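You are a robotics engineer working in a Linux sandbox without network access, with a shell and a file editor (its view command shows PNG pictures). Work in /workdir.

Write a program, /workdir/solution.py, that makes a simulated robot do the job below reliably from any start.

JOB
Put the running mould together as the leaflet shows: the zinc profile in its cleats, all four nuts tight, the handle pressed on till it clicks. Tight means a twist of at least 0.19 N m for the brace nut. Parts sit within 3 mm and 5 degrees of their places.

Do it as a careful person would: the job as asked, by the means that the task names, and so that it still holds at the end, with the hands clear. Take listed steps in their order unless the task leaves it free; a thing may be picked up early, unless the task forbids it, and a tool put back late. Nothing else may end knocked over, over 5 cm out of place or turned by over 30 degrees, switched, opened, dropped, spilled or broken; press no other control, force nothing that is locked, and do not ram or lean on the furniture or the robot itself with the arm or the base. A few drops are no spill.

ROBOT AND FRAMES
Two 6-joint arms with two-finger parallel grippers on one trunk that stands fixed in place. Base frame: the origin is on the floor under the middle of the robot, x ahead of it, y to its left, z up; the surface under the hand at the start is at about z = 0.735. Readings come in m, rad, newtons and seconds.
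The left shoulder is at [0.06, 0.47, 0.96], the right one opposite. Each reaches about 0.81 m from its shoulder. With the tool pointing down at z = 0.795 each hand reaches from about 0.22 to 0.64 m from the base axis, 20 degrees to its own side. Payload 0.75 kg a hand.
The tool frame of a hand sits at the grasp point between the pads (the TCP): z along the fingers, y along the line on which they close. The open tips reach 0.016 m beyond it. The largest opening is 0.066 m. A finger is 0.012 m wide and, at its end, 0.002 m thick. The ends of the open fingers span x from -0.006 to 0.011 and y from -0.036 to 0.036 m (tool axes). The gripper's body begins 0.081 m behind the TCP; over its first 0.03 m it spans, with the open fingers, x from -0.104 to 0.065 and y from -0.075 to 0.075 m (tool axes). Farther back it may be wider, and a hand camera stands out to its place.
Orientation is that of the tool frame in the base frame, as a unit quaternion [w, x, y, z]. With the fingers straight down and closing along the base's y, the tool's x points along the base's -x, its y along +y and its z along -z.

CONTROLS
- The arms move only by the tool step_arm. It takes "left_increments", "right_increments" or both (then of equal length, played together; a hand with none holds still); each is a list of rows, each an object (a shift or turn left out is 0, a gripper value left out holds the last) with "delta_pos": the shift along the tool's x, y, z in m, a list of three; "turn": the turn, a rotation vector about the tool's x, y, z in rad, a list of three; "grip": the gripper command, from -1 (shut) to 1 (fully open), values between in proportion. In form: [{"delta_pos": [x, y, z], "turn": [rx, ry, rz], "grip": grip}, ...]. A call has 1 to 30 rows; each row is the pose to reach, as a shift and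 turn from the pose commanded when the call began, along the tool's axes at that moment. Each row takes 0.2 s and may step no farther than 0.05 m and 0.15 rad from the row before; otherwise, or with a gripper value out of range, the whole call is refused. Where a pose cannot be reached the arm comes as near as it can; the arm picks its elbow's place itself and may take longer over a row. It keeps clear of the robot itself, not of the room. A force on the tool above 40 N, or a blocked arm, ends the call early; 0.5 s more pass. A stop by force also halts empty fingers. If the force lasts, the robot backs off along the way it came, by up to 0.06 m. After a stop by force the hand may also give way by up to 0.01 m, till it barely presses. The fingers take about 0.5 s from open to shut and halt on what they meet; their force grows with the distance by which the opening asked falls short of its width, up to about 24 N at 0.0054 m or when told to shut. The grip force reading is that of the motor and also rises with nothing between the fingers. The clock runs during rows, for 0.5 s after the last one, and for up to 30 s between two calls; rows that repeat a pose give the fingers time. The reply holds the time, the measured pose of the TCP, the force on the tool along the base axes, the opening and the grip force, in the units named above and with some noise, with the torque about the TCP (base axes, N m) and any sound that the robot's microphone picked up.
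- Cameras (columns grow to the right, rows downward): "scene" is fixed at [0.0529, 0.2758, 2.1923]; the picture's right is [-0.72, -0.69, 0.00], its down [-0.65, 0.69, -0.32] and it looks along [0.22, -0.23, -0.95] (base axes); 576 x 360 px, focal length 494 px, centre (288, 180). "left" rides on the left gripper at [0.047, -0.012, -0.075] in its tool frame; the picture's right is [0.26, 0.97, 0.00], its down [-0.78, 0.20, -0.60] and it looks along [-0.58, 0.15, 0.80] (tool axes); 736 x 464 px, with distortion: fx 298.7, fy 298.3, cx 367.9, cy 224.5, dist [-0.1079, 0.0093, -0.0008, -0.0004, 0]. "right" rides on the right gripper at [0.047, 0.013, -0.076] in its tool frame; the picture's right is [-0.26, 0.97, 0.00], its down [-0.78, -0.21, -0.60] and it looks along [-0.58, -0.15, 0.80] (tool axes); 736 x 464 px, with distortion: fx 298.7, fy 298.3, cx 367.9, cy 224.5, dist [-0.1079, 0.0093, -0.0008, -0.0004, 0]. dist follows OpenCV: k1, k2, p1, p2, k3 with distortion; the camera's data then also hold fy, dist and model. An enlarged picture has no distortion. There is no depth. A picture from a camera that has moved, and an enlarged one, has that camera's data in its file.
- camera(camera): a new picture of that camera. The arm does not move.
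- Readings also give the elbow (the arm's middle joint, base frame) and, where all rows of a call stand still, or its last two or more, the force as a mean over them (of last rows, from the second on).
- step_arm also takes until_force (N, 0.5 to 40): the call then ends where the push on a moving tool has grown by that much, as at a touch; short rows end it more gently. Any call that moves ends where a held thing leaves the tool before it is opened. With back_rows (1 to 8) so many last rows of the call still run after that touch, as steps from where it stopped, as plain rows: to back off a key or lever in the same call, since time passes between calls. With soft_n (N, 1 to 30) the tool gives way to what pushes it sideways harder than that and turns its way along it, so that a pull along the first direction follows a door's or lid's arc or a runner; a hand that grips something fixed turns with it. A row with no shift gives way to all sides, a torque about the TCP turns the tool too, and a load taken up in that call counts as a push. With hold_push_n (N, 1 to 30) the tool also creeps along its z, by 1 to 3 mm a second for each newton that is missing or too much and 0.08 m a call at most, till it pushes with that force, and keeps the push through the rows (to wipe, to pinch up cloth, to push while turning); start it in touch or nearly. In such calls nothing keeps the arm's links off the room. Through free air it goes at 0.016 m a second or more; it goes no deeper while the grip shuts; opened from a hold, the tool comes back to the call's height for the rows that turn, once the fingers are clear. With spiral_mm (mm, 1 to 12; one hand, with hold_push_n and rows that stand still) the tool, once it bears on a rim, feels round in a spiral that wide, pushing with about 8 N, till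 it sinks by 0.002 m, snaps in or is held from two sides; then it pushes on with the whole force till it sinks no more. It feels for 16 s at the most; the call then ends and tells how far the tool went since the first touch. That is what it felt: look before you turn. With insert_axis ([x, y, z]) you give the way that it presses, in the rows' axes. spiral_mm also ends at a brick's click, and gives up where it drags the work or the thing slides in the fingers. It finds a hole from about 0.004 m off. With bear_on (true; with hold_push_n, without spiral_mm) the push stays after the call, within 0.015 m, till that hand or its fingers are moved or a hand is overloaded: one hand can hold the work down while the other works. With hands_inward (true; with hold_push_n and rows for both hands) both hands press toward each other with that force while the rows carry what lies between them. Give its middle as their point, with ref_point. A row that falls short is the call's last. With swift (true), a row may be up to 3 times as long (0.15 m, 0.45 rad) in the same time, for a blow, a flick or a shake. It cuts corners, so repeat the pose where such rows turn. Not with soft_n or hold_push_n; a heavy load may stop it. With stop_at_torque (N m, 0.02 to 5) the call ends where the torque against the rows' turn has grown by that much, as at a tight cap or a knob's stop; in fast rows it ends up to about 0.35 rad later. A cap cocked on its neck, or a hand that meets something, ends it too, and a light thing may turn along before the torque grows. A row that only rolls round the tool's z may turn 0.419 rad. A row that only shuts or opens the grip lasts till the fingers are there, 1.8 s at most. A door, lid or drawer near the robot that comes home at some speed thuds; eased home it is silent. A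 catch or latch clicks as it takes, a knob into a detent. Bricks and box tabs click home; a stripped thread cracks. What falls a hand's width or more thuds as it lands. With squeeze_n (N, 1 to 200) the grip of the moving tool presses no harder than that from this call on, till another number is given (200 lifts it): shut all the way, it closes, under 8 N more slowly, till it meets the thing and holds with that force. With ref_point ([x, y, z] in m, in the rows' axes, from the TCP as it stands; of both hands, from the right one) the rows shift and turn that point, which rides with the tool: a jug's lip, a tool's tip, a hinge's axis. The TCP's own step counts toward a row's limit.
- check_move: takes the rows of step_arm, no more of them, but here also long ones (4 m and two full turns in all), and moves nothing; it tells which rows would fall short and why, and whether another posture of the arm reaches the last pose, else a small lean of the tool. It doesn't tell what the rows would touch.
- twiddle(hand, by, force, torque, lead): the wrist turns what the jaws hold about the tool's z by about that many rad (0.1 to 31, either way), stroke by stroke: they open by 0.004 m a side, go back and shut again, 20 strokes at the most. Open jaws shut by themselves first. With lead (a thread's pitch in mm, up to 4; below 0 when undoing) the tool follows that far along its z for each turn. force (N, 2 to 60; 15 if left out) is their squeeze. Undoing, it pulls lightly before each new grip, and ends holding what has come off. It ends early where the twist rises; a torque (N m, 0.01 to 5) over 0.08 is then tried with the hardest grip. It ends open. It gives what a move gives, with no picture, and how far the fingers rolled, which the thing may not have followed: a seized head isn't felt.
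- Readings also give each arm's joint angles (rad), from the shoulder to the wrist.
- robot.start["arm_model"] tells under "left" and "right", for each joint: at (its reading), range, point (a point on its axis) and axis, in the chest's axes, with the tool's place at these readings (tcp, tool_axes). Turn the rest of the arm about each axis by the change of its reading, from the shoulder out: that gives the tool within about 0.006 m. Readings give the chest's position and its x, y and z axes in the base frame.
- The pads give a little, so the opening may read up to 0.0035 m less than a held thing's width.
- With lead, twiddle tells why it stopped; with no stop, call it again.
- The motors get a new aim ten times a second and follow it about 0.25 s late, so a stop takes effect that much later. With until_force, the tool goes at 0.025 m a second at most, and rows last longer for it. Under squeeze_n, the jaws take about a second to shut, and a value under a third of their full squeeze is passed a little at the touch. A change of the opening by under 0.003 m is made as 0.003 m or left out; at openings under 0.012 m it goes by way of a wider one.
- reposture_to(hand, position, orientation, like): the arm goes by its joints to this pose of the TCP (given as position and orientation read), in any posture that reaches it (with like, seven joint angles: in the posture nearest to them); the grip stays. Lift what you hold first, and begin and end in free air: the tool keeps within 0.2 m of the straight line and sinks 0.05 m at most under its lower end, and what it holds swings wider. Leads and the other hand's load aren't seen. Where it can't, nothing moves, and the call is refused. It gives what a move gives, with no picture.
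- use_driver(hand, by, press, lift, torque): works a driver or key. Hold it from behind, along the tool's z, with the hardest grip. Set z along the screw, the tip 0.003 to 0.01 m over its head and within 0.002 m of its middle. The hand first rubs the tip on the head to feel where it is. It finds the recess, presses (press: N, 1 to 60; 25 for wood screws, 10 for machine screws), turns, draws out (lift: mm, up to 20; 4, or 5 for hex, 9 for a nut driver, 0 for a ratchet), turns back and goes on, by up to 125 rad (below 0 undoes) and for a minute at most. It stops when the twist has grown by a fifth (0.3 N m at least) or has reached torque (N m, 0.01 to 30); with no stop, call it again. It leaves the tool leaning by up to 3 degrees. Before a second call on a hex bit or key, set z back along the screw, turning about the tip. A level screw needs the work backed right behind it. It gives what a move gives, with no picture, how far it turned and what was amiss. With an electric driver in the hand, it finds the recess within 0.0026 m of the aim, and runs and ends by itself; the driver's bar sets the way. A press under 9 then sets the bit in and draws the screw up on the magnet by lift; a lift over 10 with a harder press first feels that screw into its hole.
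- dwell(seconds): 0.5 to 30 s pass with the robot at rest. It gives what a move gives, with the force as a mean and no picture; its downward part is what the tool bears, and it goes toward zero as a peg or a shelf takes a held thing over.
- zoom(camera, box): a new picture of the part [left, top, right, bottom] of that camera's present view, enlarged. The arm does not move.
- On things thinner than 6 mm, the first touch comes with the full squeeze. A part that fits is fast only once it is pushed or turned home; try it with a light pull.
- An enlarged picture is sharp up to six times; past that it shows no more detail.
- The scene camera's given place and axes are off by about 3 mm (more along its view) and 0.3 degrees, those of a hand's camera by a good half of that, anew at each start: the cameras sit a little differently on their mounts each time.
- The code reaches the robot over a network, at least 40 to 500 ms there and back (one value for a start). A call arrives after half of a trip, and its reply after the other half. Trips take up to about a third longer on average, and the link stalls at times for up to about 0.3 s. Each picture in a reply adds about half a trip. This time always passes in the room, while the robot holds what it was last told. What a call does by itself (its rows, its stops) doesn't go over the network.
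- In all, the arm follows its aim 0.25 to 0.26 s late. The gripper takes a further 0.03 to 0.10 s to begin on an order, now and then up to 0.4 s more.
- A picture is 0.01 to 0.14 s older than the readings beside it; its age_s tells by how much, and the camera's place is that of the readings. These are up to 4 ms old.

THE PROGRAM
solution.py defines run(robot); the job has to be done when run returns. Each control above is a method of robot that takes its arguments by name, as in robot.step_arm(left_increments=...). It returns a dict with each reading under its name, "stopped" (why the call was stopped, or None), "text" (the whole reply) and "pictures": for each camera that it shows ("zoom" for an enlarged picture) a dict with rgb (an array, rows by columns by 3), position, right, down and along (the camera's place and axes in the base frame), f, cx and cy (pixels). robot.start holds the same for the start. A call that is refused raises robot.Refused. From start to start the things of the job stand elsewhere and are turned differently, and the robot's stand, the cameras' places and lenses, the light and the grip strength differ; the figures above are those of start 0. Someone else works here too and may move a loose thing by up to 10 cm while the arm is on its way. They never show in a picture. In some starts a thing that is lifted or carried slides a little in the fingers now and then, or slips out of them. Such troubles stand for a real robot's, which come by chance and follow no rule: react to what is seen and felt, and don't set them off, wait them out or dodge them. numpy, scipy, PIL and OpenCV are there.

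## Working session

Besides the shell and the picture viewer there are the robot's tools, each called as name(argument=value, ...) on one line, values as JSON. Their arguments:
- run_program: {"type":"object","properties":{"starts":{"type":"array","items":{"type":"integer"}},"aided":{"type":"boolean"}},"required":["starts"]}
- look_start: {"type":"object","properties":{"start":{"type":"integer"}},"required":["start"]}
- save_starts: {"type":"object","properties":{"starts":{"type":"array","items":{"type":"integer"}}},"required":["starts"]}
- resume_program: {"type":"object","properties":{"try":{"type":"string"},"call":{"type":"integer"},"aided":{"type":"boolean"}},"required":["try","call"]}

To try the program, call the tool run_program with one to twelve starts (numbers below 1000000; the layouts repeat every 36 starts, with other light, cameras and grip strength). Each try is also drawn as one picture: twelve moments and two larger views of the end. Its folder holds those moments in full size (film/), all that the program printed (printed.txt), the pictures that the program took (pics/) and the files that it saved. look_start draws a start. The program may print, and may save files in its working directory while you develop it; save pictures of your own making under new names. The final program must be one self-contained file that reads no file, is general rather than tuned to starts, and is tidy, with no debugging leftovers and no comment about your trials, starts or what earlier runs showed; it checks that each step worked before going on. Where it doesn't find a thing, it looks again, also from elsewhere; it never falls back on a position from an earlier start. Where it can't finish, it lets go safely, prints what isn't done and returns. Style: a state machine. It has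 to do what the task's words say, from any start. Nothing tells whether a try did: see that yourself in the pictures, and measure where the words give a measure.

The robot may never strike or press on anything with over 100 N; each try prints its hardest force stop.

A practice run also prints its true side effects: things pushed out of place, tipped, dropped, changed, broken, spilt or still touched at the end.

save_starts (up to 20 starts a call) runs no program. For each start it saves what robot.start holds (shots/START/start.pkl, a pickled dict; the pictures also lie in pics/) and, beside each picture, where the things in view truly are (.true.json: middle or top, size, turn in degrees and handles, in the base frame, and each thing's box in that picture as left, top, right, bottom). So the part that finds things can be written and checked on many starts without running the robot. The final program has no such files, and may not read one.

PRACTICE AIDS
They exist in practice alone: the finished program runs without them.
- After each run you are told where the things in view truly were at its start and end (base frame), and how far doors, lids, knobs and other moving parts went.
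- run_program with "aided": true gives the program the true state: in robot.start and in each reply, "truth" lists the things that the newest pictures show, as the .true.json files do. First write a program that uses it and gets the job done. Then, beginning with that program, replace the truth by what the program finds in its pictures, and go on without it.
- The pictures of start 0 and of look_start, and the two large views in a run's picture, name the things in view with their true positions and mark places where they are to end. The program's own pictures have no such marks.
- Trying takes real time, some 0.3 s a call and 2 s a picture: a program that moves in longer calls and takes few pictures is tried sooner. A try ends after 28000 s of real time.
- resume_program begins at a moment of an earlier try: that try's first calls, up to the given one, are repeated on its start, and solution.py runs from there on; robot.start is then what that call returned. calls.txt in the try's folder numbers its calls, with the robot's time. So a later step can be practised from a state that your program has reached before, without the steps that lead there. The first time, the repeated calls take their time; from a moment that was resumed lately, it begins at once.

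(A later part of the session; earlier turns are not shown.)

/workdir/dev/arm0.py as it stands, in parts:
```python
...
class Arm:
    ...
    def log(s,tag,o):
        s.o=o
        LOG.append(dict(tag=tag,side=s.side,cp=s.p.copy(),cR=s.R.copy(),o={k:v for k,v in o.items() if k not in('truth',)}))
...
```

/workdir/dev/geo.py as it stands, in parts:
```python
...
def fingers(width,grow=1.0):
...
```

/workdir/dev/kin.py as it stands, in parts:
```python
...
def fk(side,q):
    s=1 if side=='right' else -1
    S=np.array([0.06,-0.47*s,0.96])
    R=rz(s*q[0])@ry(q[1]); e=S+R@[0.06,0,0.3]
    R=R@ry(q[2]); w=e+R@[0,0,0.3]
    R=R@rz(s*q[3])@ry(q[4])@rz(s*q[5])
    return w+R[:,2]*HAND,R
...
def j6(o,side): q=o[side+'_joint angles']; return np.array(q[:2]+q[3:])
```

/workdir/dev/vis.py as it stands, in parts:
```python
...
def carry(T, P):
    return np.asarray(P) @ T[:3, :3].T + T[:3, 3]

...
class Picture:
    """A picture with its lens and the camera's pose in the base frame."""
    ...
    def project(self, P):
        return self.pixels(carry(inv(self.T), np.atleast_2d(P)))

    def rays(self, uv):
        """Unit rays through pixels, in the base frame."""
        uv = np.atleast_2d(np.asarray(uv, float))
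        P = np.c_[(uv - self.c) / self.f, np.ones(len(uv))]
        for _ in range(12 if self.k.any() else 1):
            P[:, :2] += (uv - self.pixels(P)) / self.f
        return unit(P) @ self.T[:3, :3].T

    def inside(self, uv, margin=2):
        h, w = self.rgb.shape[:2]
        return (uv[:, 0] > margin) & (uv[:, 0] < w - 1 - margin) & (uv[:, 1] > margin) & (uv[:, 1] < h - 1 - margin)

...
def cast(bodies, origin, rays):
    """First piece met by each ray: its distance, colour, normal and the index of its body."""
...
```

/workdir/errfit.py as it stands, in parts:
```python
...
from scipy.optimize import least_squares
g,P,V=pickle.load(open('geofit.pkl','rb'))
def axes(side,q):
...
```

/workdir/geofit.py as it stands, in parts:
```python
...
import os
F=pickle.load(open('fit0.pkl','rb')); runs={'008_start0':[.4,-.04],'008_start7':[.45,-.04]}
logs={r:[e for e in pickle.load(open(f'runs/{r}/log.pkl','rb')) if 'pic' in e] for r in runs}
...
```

```bash
cd /workdir; cat > t.py <<'E'
import pickle,sys,glob; sys.path.insert(0,'dev')
from kin import *
np.set_printoptions(precision=1,suppress=True,linewidth=250)
L=pickle.load(open('runs/010_start7/log.pkl','rb'))
for j in (0,2):
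    E=[e for e in L if e['tag']==f'j{j}'][:22]
    p0=np.array(E[0]['o']['right_position']); q0=j6(E[0]['o'],'right')
    for e in E:
        q=j6(e['o'],'right'); print(j,(q-q0)*1e3,(e['o']['right_position']-p0)*1e3,(e['o']['right_position']-fk('right',q)[0])*1e3)
Q=np.array([j6(e['o'],'right') for e in L if e['side']=='right'])
for j in range(6):
    s=np.linspace(.0012,.004,5000); sc=np.abs(np.exp(2j*np.pi*np.unique(Q[:,j])[None]/s[:,None]).mean(1)); print(j,s[sc.argmax()],sc.max())
E
python3 t.py
```

```text
0 [0. 0. 0. 0. 0. 0.] [0. 0. 0.] [ 0.2 -0.4  0.1]
0 [0. 0. 0. 0. 0. 0.] [ 0.   0.  -0.6] [ 0.2 -0.4 -0.5]
0 [ 0.  2.  0. -2. -2.  4.] [ 0.  -0.1 -0.8] [-0.2 -0.5  0.2]
0 [ 0.  2.  1.  3. -2. -7.] [-0.7  0.2 -1. ] [-0.1 -0.5  0.4]
0 [ 0.  2.  1.  3. -2. -7.] [-0.8  0.1 -1.3] [-0.2 -0.6  0.1]
0 [ 0.  2.  1.  3. -2. -7.] [-1.   0.1 -1.5] [-0.4 -0.6 -0.1]
0 [ 0.  2.  1.  3. -2. -7.] [-1.2  0.2 -2. ] [-0.6 -0.5 -0.6]
0 [ 2.  2.  3.  3. -2. -5.] [-2.   0.8 -2.1] [-0.3 -0.2 -0. ]
0 [ 2.  2.  3.  3. -2. -3.] [-2.2  0.9 -2.3] [-0.5 -0.1 -0.2]
0 [ 4.  4.  3.  3. -2. -3.] [-2.5  1.1 -2.5] [-0.1 -0.6  0.6]
0 [ 5.  4.  3.  0. -2. -2.] [-3.1  1.6 -2.7] [-0.7 -0.1  0.3]
0 [ 7.  4.  3.  0. -2. -2.] [-3.6  2.  -2.9] [-0.5 -0.4  0.1]
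0 [ 7.  4.  5.  0. -2. -2.] [-3.6  2.  -3.1] [-0.1 -0.   0.6]
0 [ 7.  4.  5.  0. -2. -2.] [-3.9  2.2 -3.3] [-0.4  0.2  0.4]
0 [ 9.  4.  5.  0. -2. -2.] [-4.2  2.5 -3.4] [ 0.  -0.2  0.3]
0 [11.  4.  5.  0. -2. -2.] [-4.8  2.9 -3.8] [ 0.1 -0.5 -0.1]
0 [11.  4.  5. -2. -2.  0.] [-5.   3.1 -3.9] [-0.3 -0.1 -0.2]
0 [12.  5.  5. -2. -3.  2.] [-5.7  3.7 -4. ] [-0.8  0.   0.1]
0 [14.  5.  5. -2. -3.  4.] [-6.2  4.1 -4.1] [-0.5 -0.3  0. ]
0 [14.  5.  5. -2. -3.  4.] [-6.2  4.2 -4.2] [-0.5 -0.2 -0.1]
0 [14.  5.  5. -2. -3.  4.] [-6.1  4.2 -4.4] [-0.4 -0.2 -0.3]
0 [14.  5.  5. -2. -3.  4.] [-6.1  4.3 -4.5] [-0.4 -0.1 -0.4]
2 [0. 0. 0. 0. 0. 0.] [0. 0. 0.] [ 0.1 -0.6 -0. ]
2 [0. 0. 0. 0. 2. 0.] [-0.1 -0.1  0.2] [ 0.3 -0.4  0.3]
2 [0. 0. 0. 0. 0. 0.] [-0.1 -0.1  0.3] [ 0.  -0.7  0.3]
2 [0. 0. 0. 0. 0. 0.] [-0.1 -0.2  0.5] [ 0.  -0.8  0.5]
2 [ 0. -2.  4.  0.  0. -1.] [-0.6 -0.9 -0.2] [ 0.3 -0.7  0.1]
2 [-2. -2.  4.  0. -2. -1.] [-0.5 -0.8 -0.1] [-0.6 -0.2  0.1]
2 [-2. -2.  5.  0. -2. -1.] [-0.5 -0.9  0. ] [-0.4 -0.1  0.5]
2 [-2. -3.  5. -6.  0.  7.] [-0.1 -1.8  0. ] [-0.5 -0.   0.1]
2 [-2. -3.  5. -6.  0.  7.] [-0.1 -1.9  0.2] [-0.5 -0.1  0.3]
2 [-2. -3.  5. -6.  0.  7.] [-0.2 -1.9  0.3] [-0.6 -0.1  0.4]
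2 [-2. -3.  5. -6.  0.  7.] [-0.3 -2.   0.3] [-0.7 -0.2  0.4]
2 [-2. -3.  9. -6.  0. 11.] [-0.9 -2.6 -0.5] [-0.4  0.   0.8]
2 [ 0. -5. 11. -6.  0. 11.] [-1.1 -2.8 -0.7] [ 0.4 -0.5  0.3]
2 [ 0. -5. 14. -6.  0. 11.] [-1.6 -3.4 -1.9] [ 0.6 -0.5  0. ]
2 [ 0. -5. 14. -6. -2. 11.] [-1.6 -3.3 -1.8] [ 0.3 -0.6  0.1]
2 [ 0. -5. 19. -6. -5. 11.] [-2.3 -4.  -2.9] [ 0.3 -0.7  0.4]
2 [ 0. -7. 19. -9. -3. 13.] [-2.5 -4.9 -2.6] [-0.1 -1.  -0.2]
2 [ 0. -7. 19. -9. -3. 13.] [-2.5 -4.9 -2.4] [-0.1 -1.  -0. ]
2 [ 0. -7. 19. -9. -2. 13.] [-2.6 -4.9 -2.3] [-0.  -0.9  0.1]
2 [ 0. -7. 19. -6. -2. 11.] [-3.  -4.6 -2.2] [-0.1 -0.9  0.3]
2 [ 0. -9. 19. -6. -2. 11.] [-3.  -4.6 -2.1] [-0.2 -1.  -0.6]
2 [ 0. -9. 19. -6.  0. 11.] [-3.  -4.6 -1.9] [ 0.1 -0.7 -0.4]
0 0.0023577515503100622 0.6078129032572612
1 0.0023359071814362873 0.5274616357400517
2 0.0017528305661132226 0.5479293754843717
3 0.002315743148629726 0.6260567232405394
4 0.0023487897579515904 0.5715890292906276
5 0.0023196639327865577 0.6178509126371405
```

```bash
cd /workdir; cat > t.py <<'E'
exec(open('dv.py').read())
g,P,V=pickle.load(open('geofit.pkl','rb'))
run='008_start0'; L=[e for e in pickle.load(open(f'runs/{run}/log.pkl','rb')) if 'pic' in e]
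k=1.5; U,W=np.meshgrid(np.arange(470*k,-470*k,-1)/k,np.arange(230*k,-220*k,-1)/k)
Pt=carry(P[run][0],np.c_[W.ravel(),U.ravel(),0*U.ravel()]*MM); S=[]
for v in V:
    if v['run']!=run or v['i']%3: continue
    p=Picture(L[v['i']]['pic']); p.T=v['T']; uv=p.project(Pt); ok=p.inside(uv)&(carry(inv(p.T),Pt)[:,2]>.05)&(uv[:,1]<330)
    h,w=p.rgb.shape[:2]; gr=np.mgrid[0:w:4,0:h:4].reshape(2,-1).T
    m=np.isfinite(cast([(fingers(.066,3),v['T']@v['hand'])],p.T[:3,3],p.rays(gr))[0]).reshape(w//4,h//4).T
    ok[ok]&=~m[(uv[ok,1]/4).astype(int),(uv[ok,0]/4).astype(int)]
    uv=uv.reshape(U.shape+(2,)).astype(np.float32); im=cv2.remap(p.rgb[:,:,::-1].copy(),uv[...,0],uv[...,1],1).astype(np.float16); im[~ok.reshape(U.shape)]=np.nan; S.append(im)
M=np.stack([np.nan_to_num(np.nanmedian(np.array([s[...,c] for s in S],np.float32),0)) for c in range(3)],-1); M=(255*(M/255)**.7).astype(np.uint8).copy()
for a in range(-450,451,50): cv2.line(M,(int((470-a)*k),0),(int((470-a)*k),999),(90,90,0),1); cv2.putText(M,str(a),(int((470-a)*k),12),0,.4,(0,255,255))
for a in range(-200,201,50): cv2.line(M,(0,int((230-a)*k)),(9999,int((230-a)*k)),(90,90,0),1); cv2.putText(M,str(a),(0,int((230-a)*k)),0,.4,(0,255,255))
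cv2.imwrite('pics/a.png',M)
E
python3 t.py 2>/dev/null
```

```text
(no output)
```

View /workdir/pics/a.png

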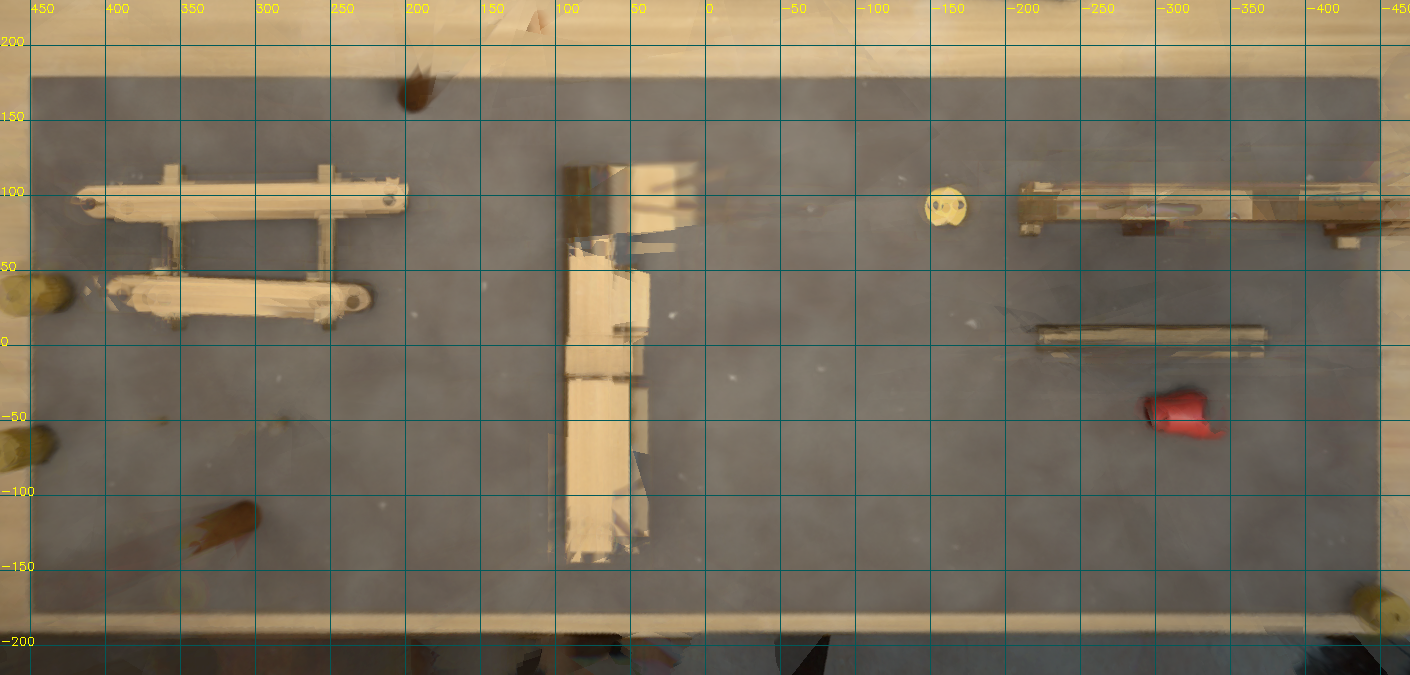

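```bash
cd /workdir; ls; ls dev runs; wc -l dev/*.py
```

```text
dev
dv.py
errfit.py
fit0.pkl
geofit.pkl
geofit.py
mont.py
pics
runs
shots
solution.py
start0
t.py
tab.py
dev:
arm0.py
base.py
geo.py
kin.py
vis.py

runs:
002_start1
004_start0
005_start0
006_start0
007_start0
008_start0
008_start7
009_start0
010_start0
010_start7
   40 dev/arm0.py
   32 dev/base.py
   49 dev/geo.py
   33 dev/kin.py
  198 dev/vis.py
  352 total
```

```bash
cd /workdir; cat dev/kin.py dev/arm0.py
```

```text
import numpy as np
from scipy.spatial.transform import Rotation as Rot
def q2R(q): return Rot.from_quat([q[1],q[2],q[3],q[0]]).as_matrix()
def R2q(R):
    q=Rot.from_matrix(R).as_quat(); return [float(q[3]),float(q[0]),float(q[1]),float(q[2])]
def rx(a): c,s=np.cos(a),np.sin(a); return np.array([[1,0,0],[0,c,-s],[0,s,c]])
def ry(a): c,s=np.cos(a),np.sin(a); return np.array([[c,0,s],[0,1,0],[-s,0,c]])
def rz(a): c,s=np.cos(a),np.sin(a); return np.array([[c,-s,0],[s,c,0],[0,0,1]])
def rv(R): return Rot.from_matrix(R).as_rotvec()
def ex(v): return Rot.from_rotvec(v).as_matrix()
D=np.pi/180
DOWN=np.diag([-1.,1,-1])
HAND=0.1997
def fk(side,q):
    s=1 if side=='right' else -1
    S=np.array([0.06,-0.47*s,0.96])
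    R=rz(s*q[0])@ry(q[1]); e=S+R@[0.06,0,0.3]
    R=R@ry(q[2]); w=e+R@[0,0,0.3]
    R=R@rz(s*q[3])@ry(q[4])@rz(s*q[5])
    return w+R[:,2]*HAND,R
def ik(side,p,R):
    s=1 if side=='right' else -1
    w=p-R[:,2]*HAND-[0.06,-0.47*s,0.96]
    az=np.arctan2(w[1],w[0]); r=np.hypot(w[0],w[1]); d=np.linalg.norm(w)
    a=np.hypot(.06,.3); o=np.arctan2(.06,.3)
    c=(d*d-a*a-.09)/(2*a*.3)
    if abs(c)>1: return None
    b=np.arccos(c)
    q1=np.arctan2(r,w[2])-np.arctan2(.3*np.sin(b),a+.3*np.cos(b))-o; q2=b+o
    M=(rz(az)@ry(q1+q2)).T@R
    q4=np.arccos(np.clip(M[2,2],-1,1)); q3=np.arctan2(M[1,2],M[0,2]); q5=np.arctan2(M[2,1],-M[2,0])
    return np.array([s*az,q1,q2,s*q3,q4,s*q5])
def j6(o,side): q=o[side+'_joint angles']; return np.array(q[:2]+q[3:])
import pickle,time
LOG=[]
class Arm:
    def __init__(s,robot,side):
        s.r=robot; s.side=side
        s.p=np.array(robot.start[side+'_position']); s.R=q2R(robot.start[side+'_orientation']); s.o=robot.start
    def log(s,tag,o):
        s.o=o
        LOG.append(dict(tag=tag,side=s.side,cp=s.p.copy(),cR=s.R.copy(),o={k:v for k,v in o.items() if k not in('truth',)}))
    def sync(s,p,R):
        q=R2q(R)
        o=s.r.reposture_to(hand=s.side,position=[float(x) for x in p],orientation=q)
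        s.p=np.array(p,float); s.R=R; s.log('sync',o); return o
    def rows(s,poses,grip=None,tag='',**kw):
        rows=[dict(delta_pos=(s.R.T@(p-s.p)).tolist(),turn=rv(s.R.T@R).tolist()) for p,R in poses]
        if grip is not None:
            for r in rows: r['grip']=grip
        o=s.r.step_arm(**{s.side+'_increments':rows},**kw)
        s.p,s.R=poses[-1]; s.log(tag,o); return o
    def move(s,p,R=None,grip=None,step=0.04,astep=0.14,hold=0,tag='move',**kw):
        p=np.array(p,float); R=s.R if R is None else R
        d=p-s.p; w=rv(s.R.T@R)
        n=int(max(1,np.ceil(np.linalg.norm(d)/step),np.ceil(np.linalg.norm(w)/astep)))
        P=[(s.p+d*(i+1)/n,s.R@ex(w*(i+1)/n)) for i in range(n)]; P+=[P[-1]]*hold
        for k in range(0,len(P),30):
            o=s.rows(P[k:k+30],grip,tag,**kw)
            if o['stopped']: print('STOP',o['stopped']); break
        return o
    def pose(s): return np.array(s.o[s.side+'_position']),q2R(s.o[s.side+'_orientation'])
    def cam(s,tag='cam'):
        o=s.r.camera(camera=s.side); LOG.append(dict(tag=tag,side=s.side,cp=s.p.copy(),cR=s.R.copy(),o=s.o,pic=o['pictures'][s.side],truth=o.get('truth'))); return o['pictures'][s.side]
    def zoom(s,box,tag='zoom'):
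        o=s.r.zoom(camera=s.side,box=[int(b) for b in box]); LOG.append(dict(tag=tag,side=s.side,cp=s.p.copy(),cR=s.R.copy(),o=s.o,pic=o['pictures']['zoom'],truth=o.get('truth'))); return o['pictures']['zoom']
def save(): pickle.dump(LOG,open('log.pkl','wb'))
def proj(pic,P):
    d=np.array(P)-pic['position']
    x,y=d@pic['right']/(d@pic['along']),d@pic['down']/(d@pic['along'])
    if 'dist' in pic:
        k=pic['dist']; r2=x*x+y*y; s=1+k[0]*r2+k[1]*r2*r2; x,y=x*s,y*s
    return pic['f']*x+pic['cx'],pic['f']*y+pic['cy']
```

```bash
cd /workdir; cat dev/vis.py dev/geo.py
```

```text
import cv2
from scipy.spatial import ConvexHull
from scipy.ndimage import map_coordinates

MM = 1e-3

def pose(R=None, p=(0, 0, 0)):
    T = np.eye(4)
    if R is not None:
        T[:3, :3] = R
    T[:3, 3] = p
    return T

def inv(T):
    return pose(T[:3, :3].T, -T[:3, :3].T @ T[:3, 3])

def carry(T, P):
    return np.asarray(P) @ T[:3, :3].T + T[:3, 3]

def unit(v):
    return v / np.linalg.norm(v, axis=-1, keepdims=True)

COLOURS = {'wood': (205, 165, 108), 'batten': (180, 148, 98), 'board': (88, 80, 73), 'table': (185, 148, 95),
           'cleat': (150, 82, 42), 'zinc': (125, 125, 122), 'steel': (150, 148, 145), 'brass': (170, 135, 48),
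           'red': (165, 40, 32), 'hole': (45, 28, 15), 'finger': (30, 28, 24)}

class Solid:
    """A convex piece of a part, given by its corners in mm."""
    def __init__(self, corners, stuff, weight=1.0):
        self.corners = np.array(corners, float) * MM
        self.stuff, self.weight = stuff, weight
        hull = ConvexHull(self.corners)
        self.planes = hull.equations[np.unique(hull.equations.round(6), axis=0, return_index=True)[1]]
        ends, faces = [], []
        for i, (tri, near) in enumerate(zip(hull.simplices, hull.neighbors)):
            for k, j in enumerate(near):
                if j > i and hull.equations[i, :3] @ hull.equations[j, :3] < 1 - 1e-8:
                    ends.append(np.delete(tri, k))
                    faces.append([hull.equations[i], hull.equations[j]])
        self.ends, self.faces = np.array(ends), np.array(faces)
        self.sharp = np.sum(self.faces[:, 0, :3] * self.faces[:, 1, :3], 1) < np.cos(28 * D)
        self.centre = (self.corners.min(0) + self.corners.max(0)) / 2
        self.radius = np.linalg.norm(self.corners - self.centre, axis=1).max()

    def hit(self, origin, rays):
        """Distance along each unit ray to the piece (inf for a miss), and the normal there."""
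        slope = rays @ self.planes[:, :3].T
        slope[np.abs(slope) < 1e-12] = 1e-12
        t = -(self.planes[:, :3] @ origin + self.planes[:, 3]) / slope
        entering = np.where(slope < 0, t, -np.inf)
        face = entering.argmax(1)
        enter = entering[np.arange(len(rays)), face]
        met = (enter < np.where(slope > 0, t, np.inf).min(1)) & (enter > 0)
        return np.where(met, enter, np.inf), self.planes[face, :3]

def box(xs, ys, zs, stuff, weight=1.0):
    return Solid([(x, y, z) for x in xs for y in ys for z in zs], stuff, weight)

def ring(x, y, z, r, n=32):
    return [(x + r * np.cos(a), y + r * np.sin(a), z) for a in np.arange(n) * 2 * np.pi / n]

def lathe(x, y, profile, stuff, weight=1.0, n=32):
    return Solid([c for z, r in profile for c in ring(x, y, z, r, n)], stuff, weight)

def plate(xs, outline, stuff, weight=1.0):
    return Solid([(x, y, z) for x in xs for y, z in outline], stuff, weight)

class Picture:
    """A picture with its lens and the camera's pose in the base frame."""
    def __init__(self, data):
        self.rgb = np.asarray(data['rgb'])
        self.f = np.array([data['f'], data.get('fy', data['f'])])
        self.c = np.array([data['cx'], data['cy']])
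        self.k = np.array(data.get('dist', np.zeros(5)), float)
        axes = np.array([data['right'], data['down'], data['along']], float).T
        u, _, vt = np.linalg.svd(axes)
        self.read = pose(u @ vt, data['position'])
        self.T = self.read.copy()
        self.log = np.log(cv2.GaussianBlur(self.rgb.astype(np.float32), (0, 0), 0.7) + 12)

    def pixels(self, P):
        """Pixels of points given in the camera's frame."""
        xy = P[:, :2] / np.maximum(P[:, 2:], 1e-4)
        x, y = xy.T
        r2 = np.minimum(x * x + y * y, 4.0)
        k1, k2, p1, p2, _ = self.k
        tangential = np.stack([2 * p1 * x * y + p2 * (r2 + 2 * x * x), p1 * (r2 + 2 * y * y) + 2 * p2 * x * y], 1)
        return (xy * (1 + k1 * r2 + k2 * r2 * r2)[:, None] + tangential) * self.f + self.c - HALF

    def project(self, P):
        return self.pixels(carry(inv(self.T), np.atleast_2d(P)))

    def rays(self, uv):
        """Unit rays through pixels, in the base frame."""
        uv = np.atleast_2d(np.asarray(uv, float))
        P = np.c_[(uv - self.c) / self.f, np.ones(len(uv))]
        for _ in range(12 if self.k.any() else 1):
            P[:, :2] += (uv - self.pixels(P)) / self.f
        return unit(P) @ self.T[:3, :3].T

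    def inside(self, uv, margin=2):
        h, w = self.rgb.shape[:2]
        return (uv[:, 0] > margin) & (uv[:, 0] < w - 1 - margin) & (uv[:, 1] > margin) & (uv[:, 1] < h - 1 - margin)

    def sample(self, uv):
        uv = uv.astype(np.float32)
        if not uv.size:
            return np.zeros(uv.shape[:2] + (3,))
        return cv2.remap(self.log, uv[..., 0], uv[..., 1], cv2.INTER_LINEAR, borderMode=cv2.BORDER_REPLICATE)

HALF = 0.5

def cast(bodies, origin, rays):
    """First piece met by each ray: its distance, colour, normal and the index of its body."""
    n = len(rays)
    depth, colour, normal, owner = np.full(n, np.inf), np.zeros((n, 3)), np.zeros((n, 3)), np.full(n, -1)
    for b, (solids, T) in enumerate(bodies):
        o, d = carry(inv(T), origin), rays @ T[:3, :3]
        for s in solids:
            to = s.centre - o
            near = np.flatnonzero(to @ to - (d @ to) ** 2 < s.radius ** 2)
            if len(near):
                t, nrm = s.hit(o, d[near])
                first = t < depth[near]
                k = near[first]
                depth[k], colour[k], normal[k], owner[k] = t[first], COLOURS[s.stuff], nrm[first] @ T[:3, :3].T, b
    return depth, colour, normal, owner

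def shade(colour, normal):
    return np.log(colour * (0.55 + 0.45 * np.maximum(normal[:, 2:], -0.5)) + 12)

def outline(pic, bodies, wanted, spacing=6.0):
    """Points on the visible edges of the wanted bodies, with the step in colour that is expected across each."""
    rows = []
    for b in wanted:
        solids, T = bodies[b]
        C = inv(pic.T) @ T
        eye = np.append(inv(C)[:3, 3], 1)
        for i, s in enumerate(solids):
            if s.weight == 0:
                continue
            front = s.faces @ eye > 0
            ends = s.ends[np.where(s.sharp, front.any(1), front[:, 0] != front[:, 1])]
            A, B = s.corners[ends[:, 0]], s.corners[ends[:, 1]]
            depth = np.maximum(np.linalg.norm(carry(C, (A + B) / 2), axis=1), 0.05)
            count = np.clip(np.linalg.norm(B - A, axis=1) / depth * pic.f[0] / spacing + 0.7, 1, 300).astype(int)
            e = np.repeat(np.arange(len(ends)), count)
            frac = (np.arange(len(e)) - np.repeat(np.cumsum(count) - count, count) + 0.5) / count[e]
            P = A[e] + (B - A)[e] * frac[:, None]
            rows.append(np.c_[P, carry(C, P), unit(B - A)[e] @ C[:3, :3].T, np.full(len(e), b), np.full(len(e), s.weight), np.full(len(e), i), ends[e], frac])
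    rows = np.vstack(rows)
    rows = rows[rows[:, 5] > 0.02]
    uv = pic.pixels(rows[:, 3:6])
    keep = pic.inside(uv, 4)
    rows, uv = rows[keep], uv[keep]
    P, along = rows[:, 3:6], rows[:, 6:9]
    tangent = unit(pic.pixels(P + 1e-5 * along) - uv + 1e-12)
    across = np.stack([-tangent[:, 1], tangent[:, 0]], 1)
    origin = pic.T[:3, 3]
    sides = [cast(bodies, origin, pic.rays(uv + 0.8 * k * across)) for k in (-1, 1)]
    reach = np.linalg.norm(P, axis=1)
    own = cast(bodies, origin, unit(P) @ pic.T[:3, :3].T)[0]
    step = shade(*sides[1][1:3]) - shade(*sides[0][1:3])
    known = np.isfinite(sides[0][0]) & np.isfinite(sides[1][0])
    keep = (own > reach - 0.0004) & known & (np.linalg.norm(step, axis=1) > 0.15)
    keep &= np.minimum(sides[0][0], sides[1][0]) > reach - 0.01
    return dict(point=rows[keep, :3], body=rows[keep, 9].astype(int), weight=rows[keep, 10], uv=uv[keep],
                across=across[keep], step=step[keep], ident=rows[keep, 11:])

def responses(pic, edge, reach):
    """How well the picture shows the expected step at each whole-pixel offset across the edges."""
    offsets = np.arange(-reach - 1, reach + 2)
    line = pic.sample(edge['uv'][:, None] + offsets[None, :, None] * edge['across'][:, None])
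    slope = (line[:, 2:] - line[:, :-2]) / 2
    mean = lambda v: v.mean(-1, keepdims=True)
    tint = lambda v: 2.0 * v - 1.3 * mean(v)
    return np.einsum('nkc,nc->nk', tint(slope), unit(tint(edge['step'])))

def match(pic, edge, reach):
    """The pixel at which each edge point is seen, and how clearly."""
    r = responses(pic, edge, reach + 1)
    offsets = np.arange(-reach, reach + 1)
    mid = r[:, 1:-1]
    peak = (mid >= r[:, :-2]) & (mid >= r[:, 2:])
    k = np.where(peak, np.sqrt(np.maximum(mid, 0)) * np.exp(-0.5 * (offsets / (0.9 * reach)) ** 2), -1).argmax(1)
    i = np.arange(len(k))
    a, b, c = r[i, k], r[i, k + 1], r[i, k + 2]
    shift = offsets[k] + np.clip(0.5 * (a - c) / np.minimum(a - 2 * b + c, -1e-9), -0.5, 0.5)
    clear = np.where(peak[i, k], np.clip((b - 0.015) / 0.06, 0, 1), 0)
    return edge['uv'] + shift[:, None] * edge['across'], clear

def jacobian(pic, P, across):
    """Pixels that a point (camera frame) moves across its edge for each metre along the camera's axes."""
    uv = pic.pixels(P)
    return np.stack([np.sum((pic.pixels(P + 1e-6 * e) - uv) * across, 1) / 1e-6 for e in np.eye(3)], 1)

def nudge(x):
    return pose(ex(x[3:]), x[:3])
G=dict(sl_l=125,sl_w=25,sl_h=23,gr_w=9.6,gr_z=13,st_x=100,st_r=3,st_top=106,st_ch=1.0,st_tr=2.1,
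 k_t=9,k_h=84,k_a=42,k_b=-182,k_s3=-100,k_s4=-158.5,k_peg=5,peg_r=4,peg_top=96.5,
 c1a=-27.4,c1b=-33.4,c1c=-40,c2a=-173,c2b=-167,c2c=-160.5,c_t=12.2,c_o=16.7,c_top=84,c_lip=81,c_bot=2,
 n1=25.6,n2=-25.6,nz=13,a1=-43,a1z=52,a2=-70.5,a2z=52,a3=-100,a3z=27,a4=-131,a4z=25.5,a5=-158,a5z=12,
 z_l=66,z_t=1,z_h=79,z_tab=102,z_ta=40.5,z_tb=38.5,z_tc=64,
 bl=93.7,bs=70.7,b_w=11.25,b_h=10,b_hole=3.65,
 bat_x0=10,bat_x1=120,bat_y0=250,bat_y1=350,bat_w=5,bat_h=8,
 zh_x=5,zh_in=1.6,zh_out=9.5,zh_y0=-370,zh_y1=-220,zh_h=18,
 bk_x=86,bk_in=9.6,bk_out=17.4,bk_y0=-215,bk_y1=-425,bk_w=6,bk_h=15,
 bd_x=179.3,bd_y=448.5,bd_h=9)
def stud(g,x,y,z0):
    return lathe(x,y,[(z0,g['st_r']),(g['st_top']-g['st_ch'],g['st_r']),(g['st_top'],g['st_tr'])],'steel',n=16)
def slipper(g):
    w=(-g['sl_w'],g['sl_w'])
    return [box((-g['sl_l'],g['sl_l']),w,(0,g['gr_z']),'wood')]+[box((s*g['gr_w'],s*g['sl_l']),w,(g['gr_z'],g['sl_h']),'wood') for s in(-1,1)]+[stud(g,s*g['st_x'],0,g['sl_h']) for s in(-1,1)]
def stock(g):
    t=(-g['k_t'],g['k_t']); h=g['k_h']
    low=[(g['k_a'],0),(g['n1'],0),(g['n1'],g['nz']),(g['n2'],g['nz']),(g['n2'],0),(g['a1'],0),(g['a1'],g['a1z']),(g['a2'],g['a2z']),(g['a3'],g['a3z']),(g['a4'],g['a4z']),(g['a5'],g['a5z']),(g['a5'],0),(g['k_b'],0)]
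    S=[plate(t,[a,b,(b[0],h),(a[0],h)],'wood') for a,b in zip(low,low[1:]) if a[0]!=b[0]]
    S+=[stud(g,0,g['k_s3'],h),stud(g,0,g['k_s4'],h),lathe(0,g['k_peg'],[(h,g['peg_r']),(g['peg_top']-1.2,g['peg_r']),(g['peg_top'],g['peg_r']-1.2)],'steel',n=16)]
    for c in('c1','c2'):
        S+=[box((-g['k_t'],-g['c_t']),(g[c+'a'],g[c+'b']),(g['c_bot'],g['c_top']),'cleat'),box((-g['c_t'],-g['c_o']),(g[c+'a'],g[c+'c']),(g['c_bot'],g['c_lip']),'cleat')]
    return S
def zinc(g):
    t=(-g['z_t'],g['z_t']); l=g['z_l']
    return [box(t,(-l,l),(40,g['z_h']),'zinc'),plate(t,[(l,g['z_h']),(g['z_tc'],g['z_tab']),(g['z_ta'],g['z_tab']),(g['z_tb'],g['z_h'])],'zinc'),box(t,(l-12.3,l),(0,40),'zinc'),plate(t,[(-l,40),(-l,0),(-50,0),(19,16),(27,24),(31,40)],'zinc')]
def brace(g,k):
    l=g[k]; a=np.linspace(-np.pi/2,np.pi/2,13)
    S=[Solid([(s*(l+g['b_w']*np.cos(b)),g['b_w']*np.sin(b),z) for s in(-1,1) for b in a for z in(0,g['b_h'])],'wood')]
    return S+[lathe(s*l,0,[(g['b_h']-.1,g['b_hole']),(g['b_h']+.02,g['b_hole'])],'hole',n=16) for s in(-1,1)]
def board(g):
    S=[box((-g['bd_x'],g['bd_x']),(-g['bd_y'],g['bd_y']),(-g['bd_h'],0),'board'),box((-195,600),(-900,900),(-40,-g['bd_h']),'table',0)]
    S+=[box((g['bat_x0'],g['bat_x1']),(y-g['bat_w'],y+g['bat_w']),(0,g['bat_h']),'batten') for y in(g['bat_y0'],g['bat_y1'])]
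    S+=[box((g['zh_x']+s*g['zh_in'],g['zh_x']+s*g['zh_out']),(g['zh_y0'],g['zh_y1']),(0,g['zh_h']),'batten') for s in(-1,1)]
    S+=[box((g['bk_x']+4+s*g['bk_in'],g['bk_x']+4+s*g['bk_out']),(y-g['bk_w'],y+g['bk_w']),(0,g['bk_h']),'batten') for s in(-1,1) for y in(g['bk_y0'],g['bk_y1'])]
    return S
def models(g): return [board(g),slipper(g),stock(g),zinc(g),brace(g,'bl'),brace(g,'bs')]
def start_poses(B):
    B=np.array([B[0],B[1],0.744])
    return [pose(None,B),pose(None,B+[-.005,.07,0]),pose(None,B+[.090,-.25,0]),pose(ry(1.2*D),B+[.0053,-.295,0]),pose(rz(91*D),B+[.095,.3,.008]),pose(rz(88*D),B+[.035,.3,.008])]
def fingers(width,grow=1.0):
    S=[]
    for s in(-1,1):
        def piece(pts): return Solid([(x,s*(width/MM/2+t),z) for x,z,t0,t1 in pts for t in(t0-grow*.5,t1+grow)],'finger',0)
        g=grow
        S+=[piece([(-2.5-g,17+g,0,2),(8+g,17+g,0,2),(-16-g,-58,2.5,20),(-14-g,-64,2.5,20),(23+g,-44,2,20),(0,-25,1.5,17)]),
            piece([(22,-43+g,2,20),(28+g,-49,2,20),(31+g,-56,2,20),(29+g,-62,2,20),(25+g,-66,2,20),(-14,-64,2.5,20)]),
            piece([(-14,-62,3,21),(24+g,-62,3,21),(-14,-95,3,21),(24+g,-95,3,21)])]
    return S
```

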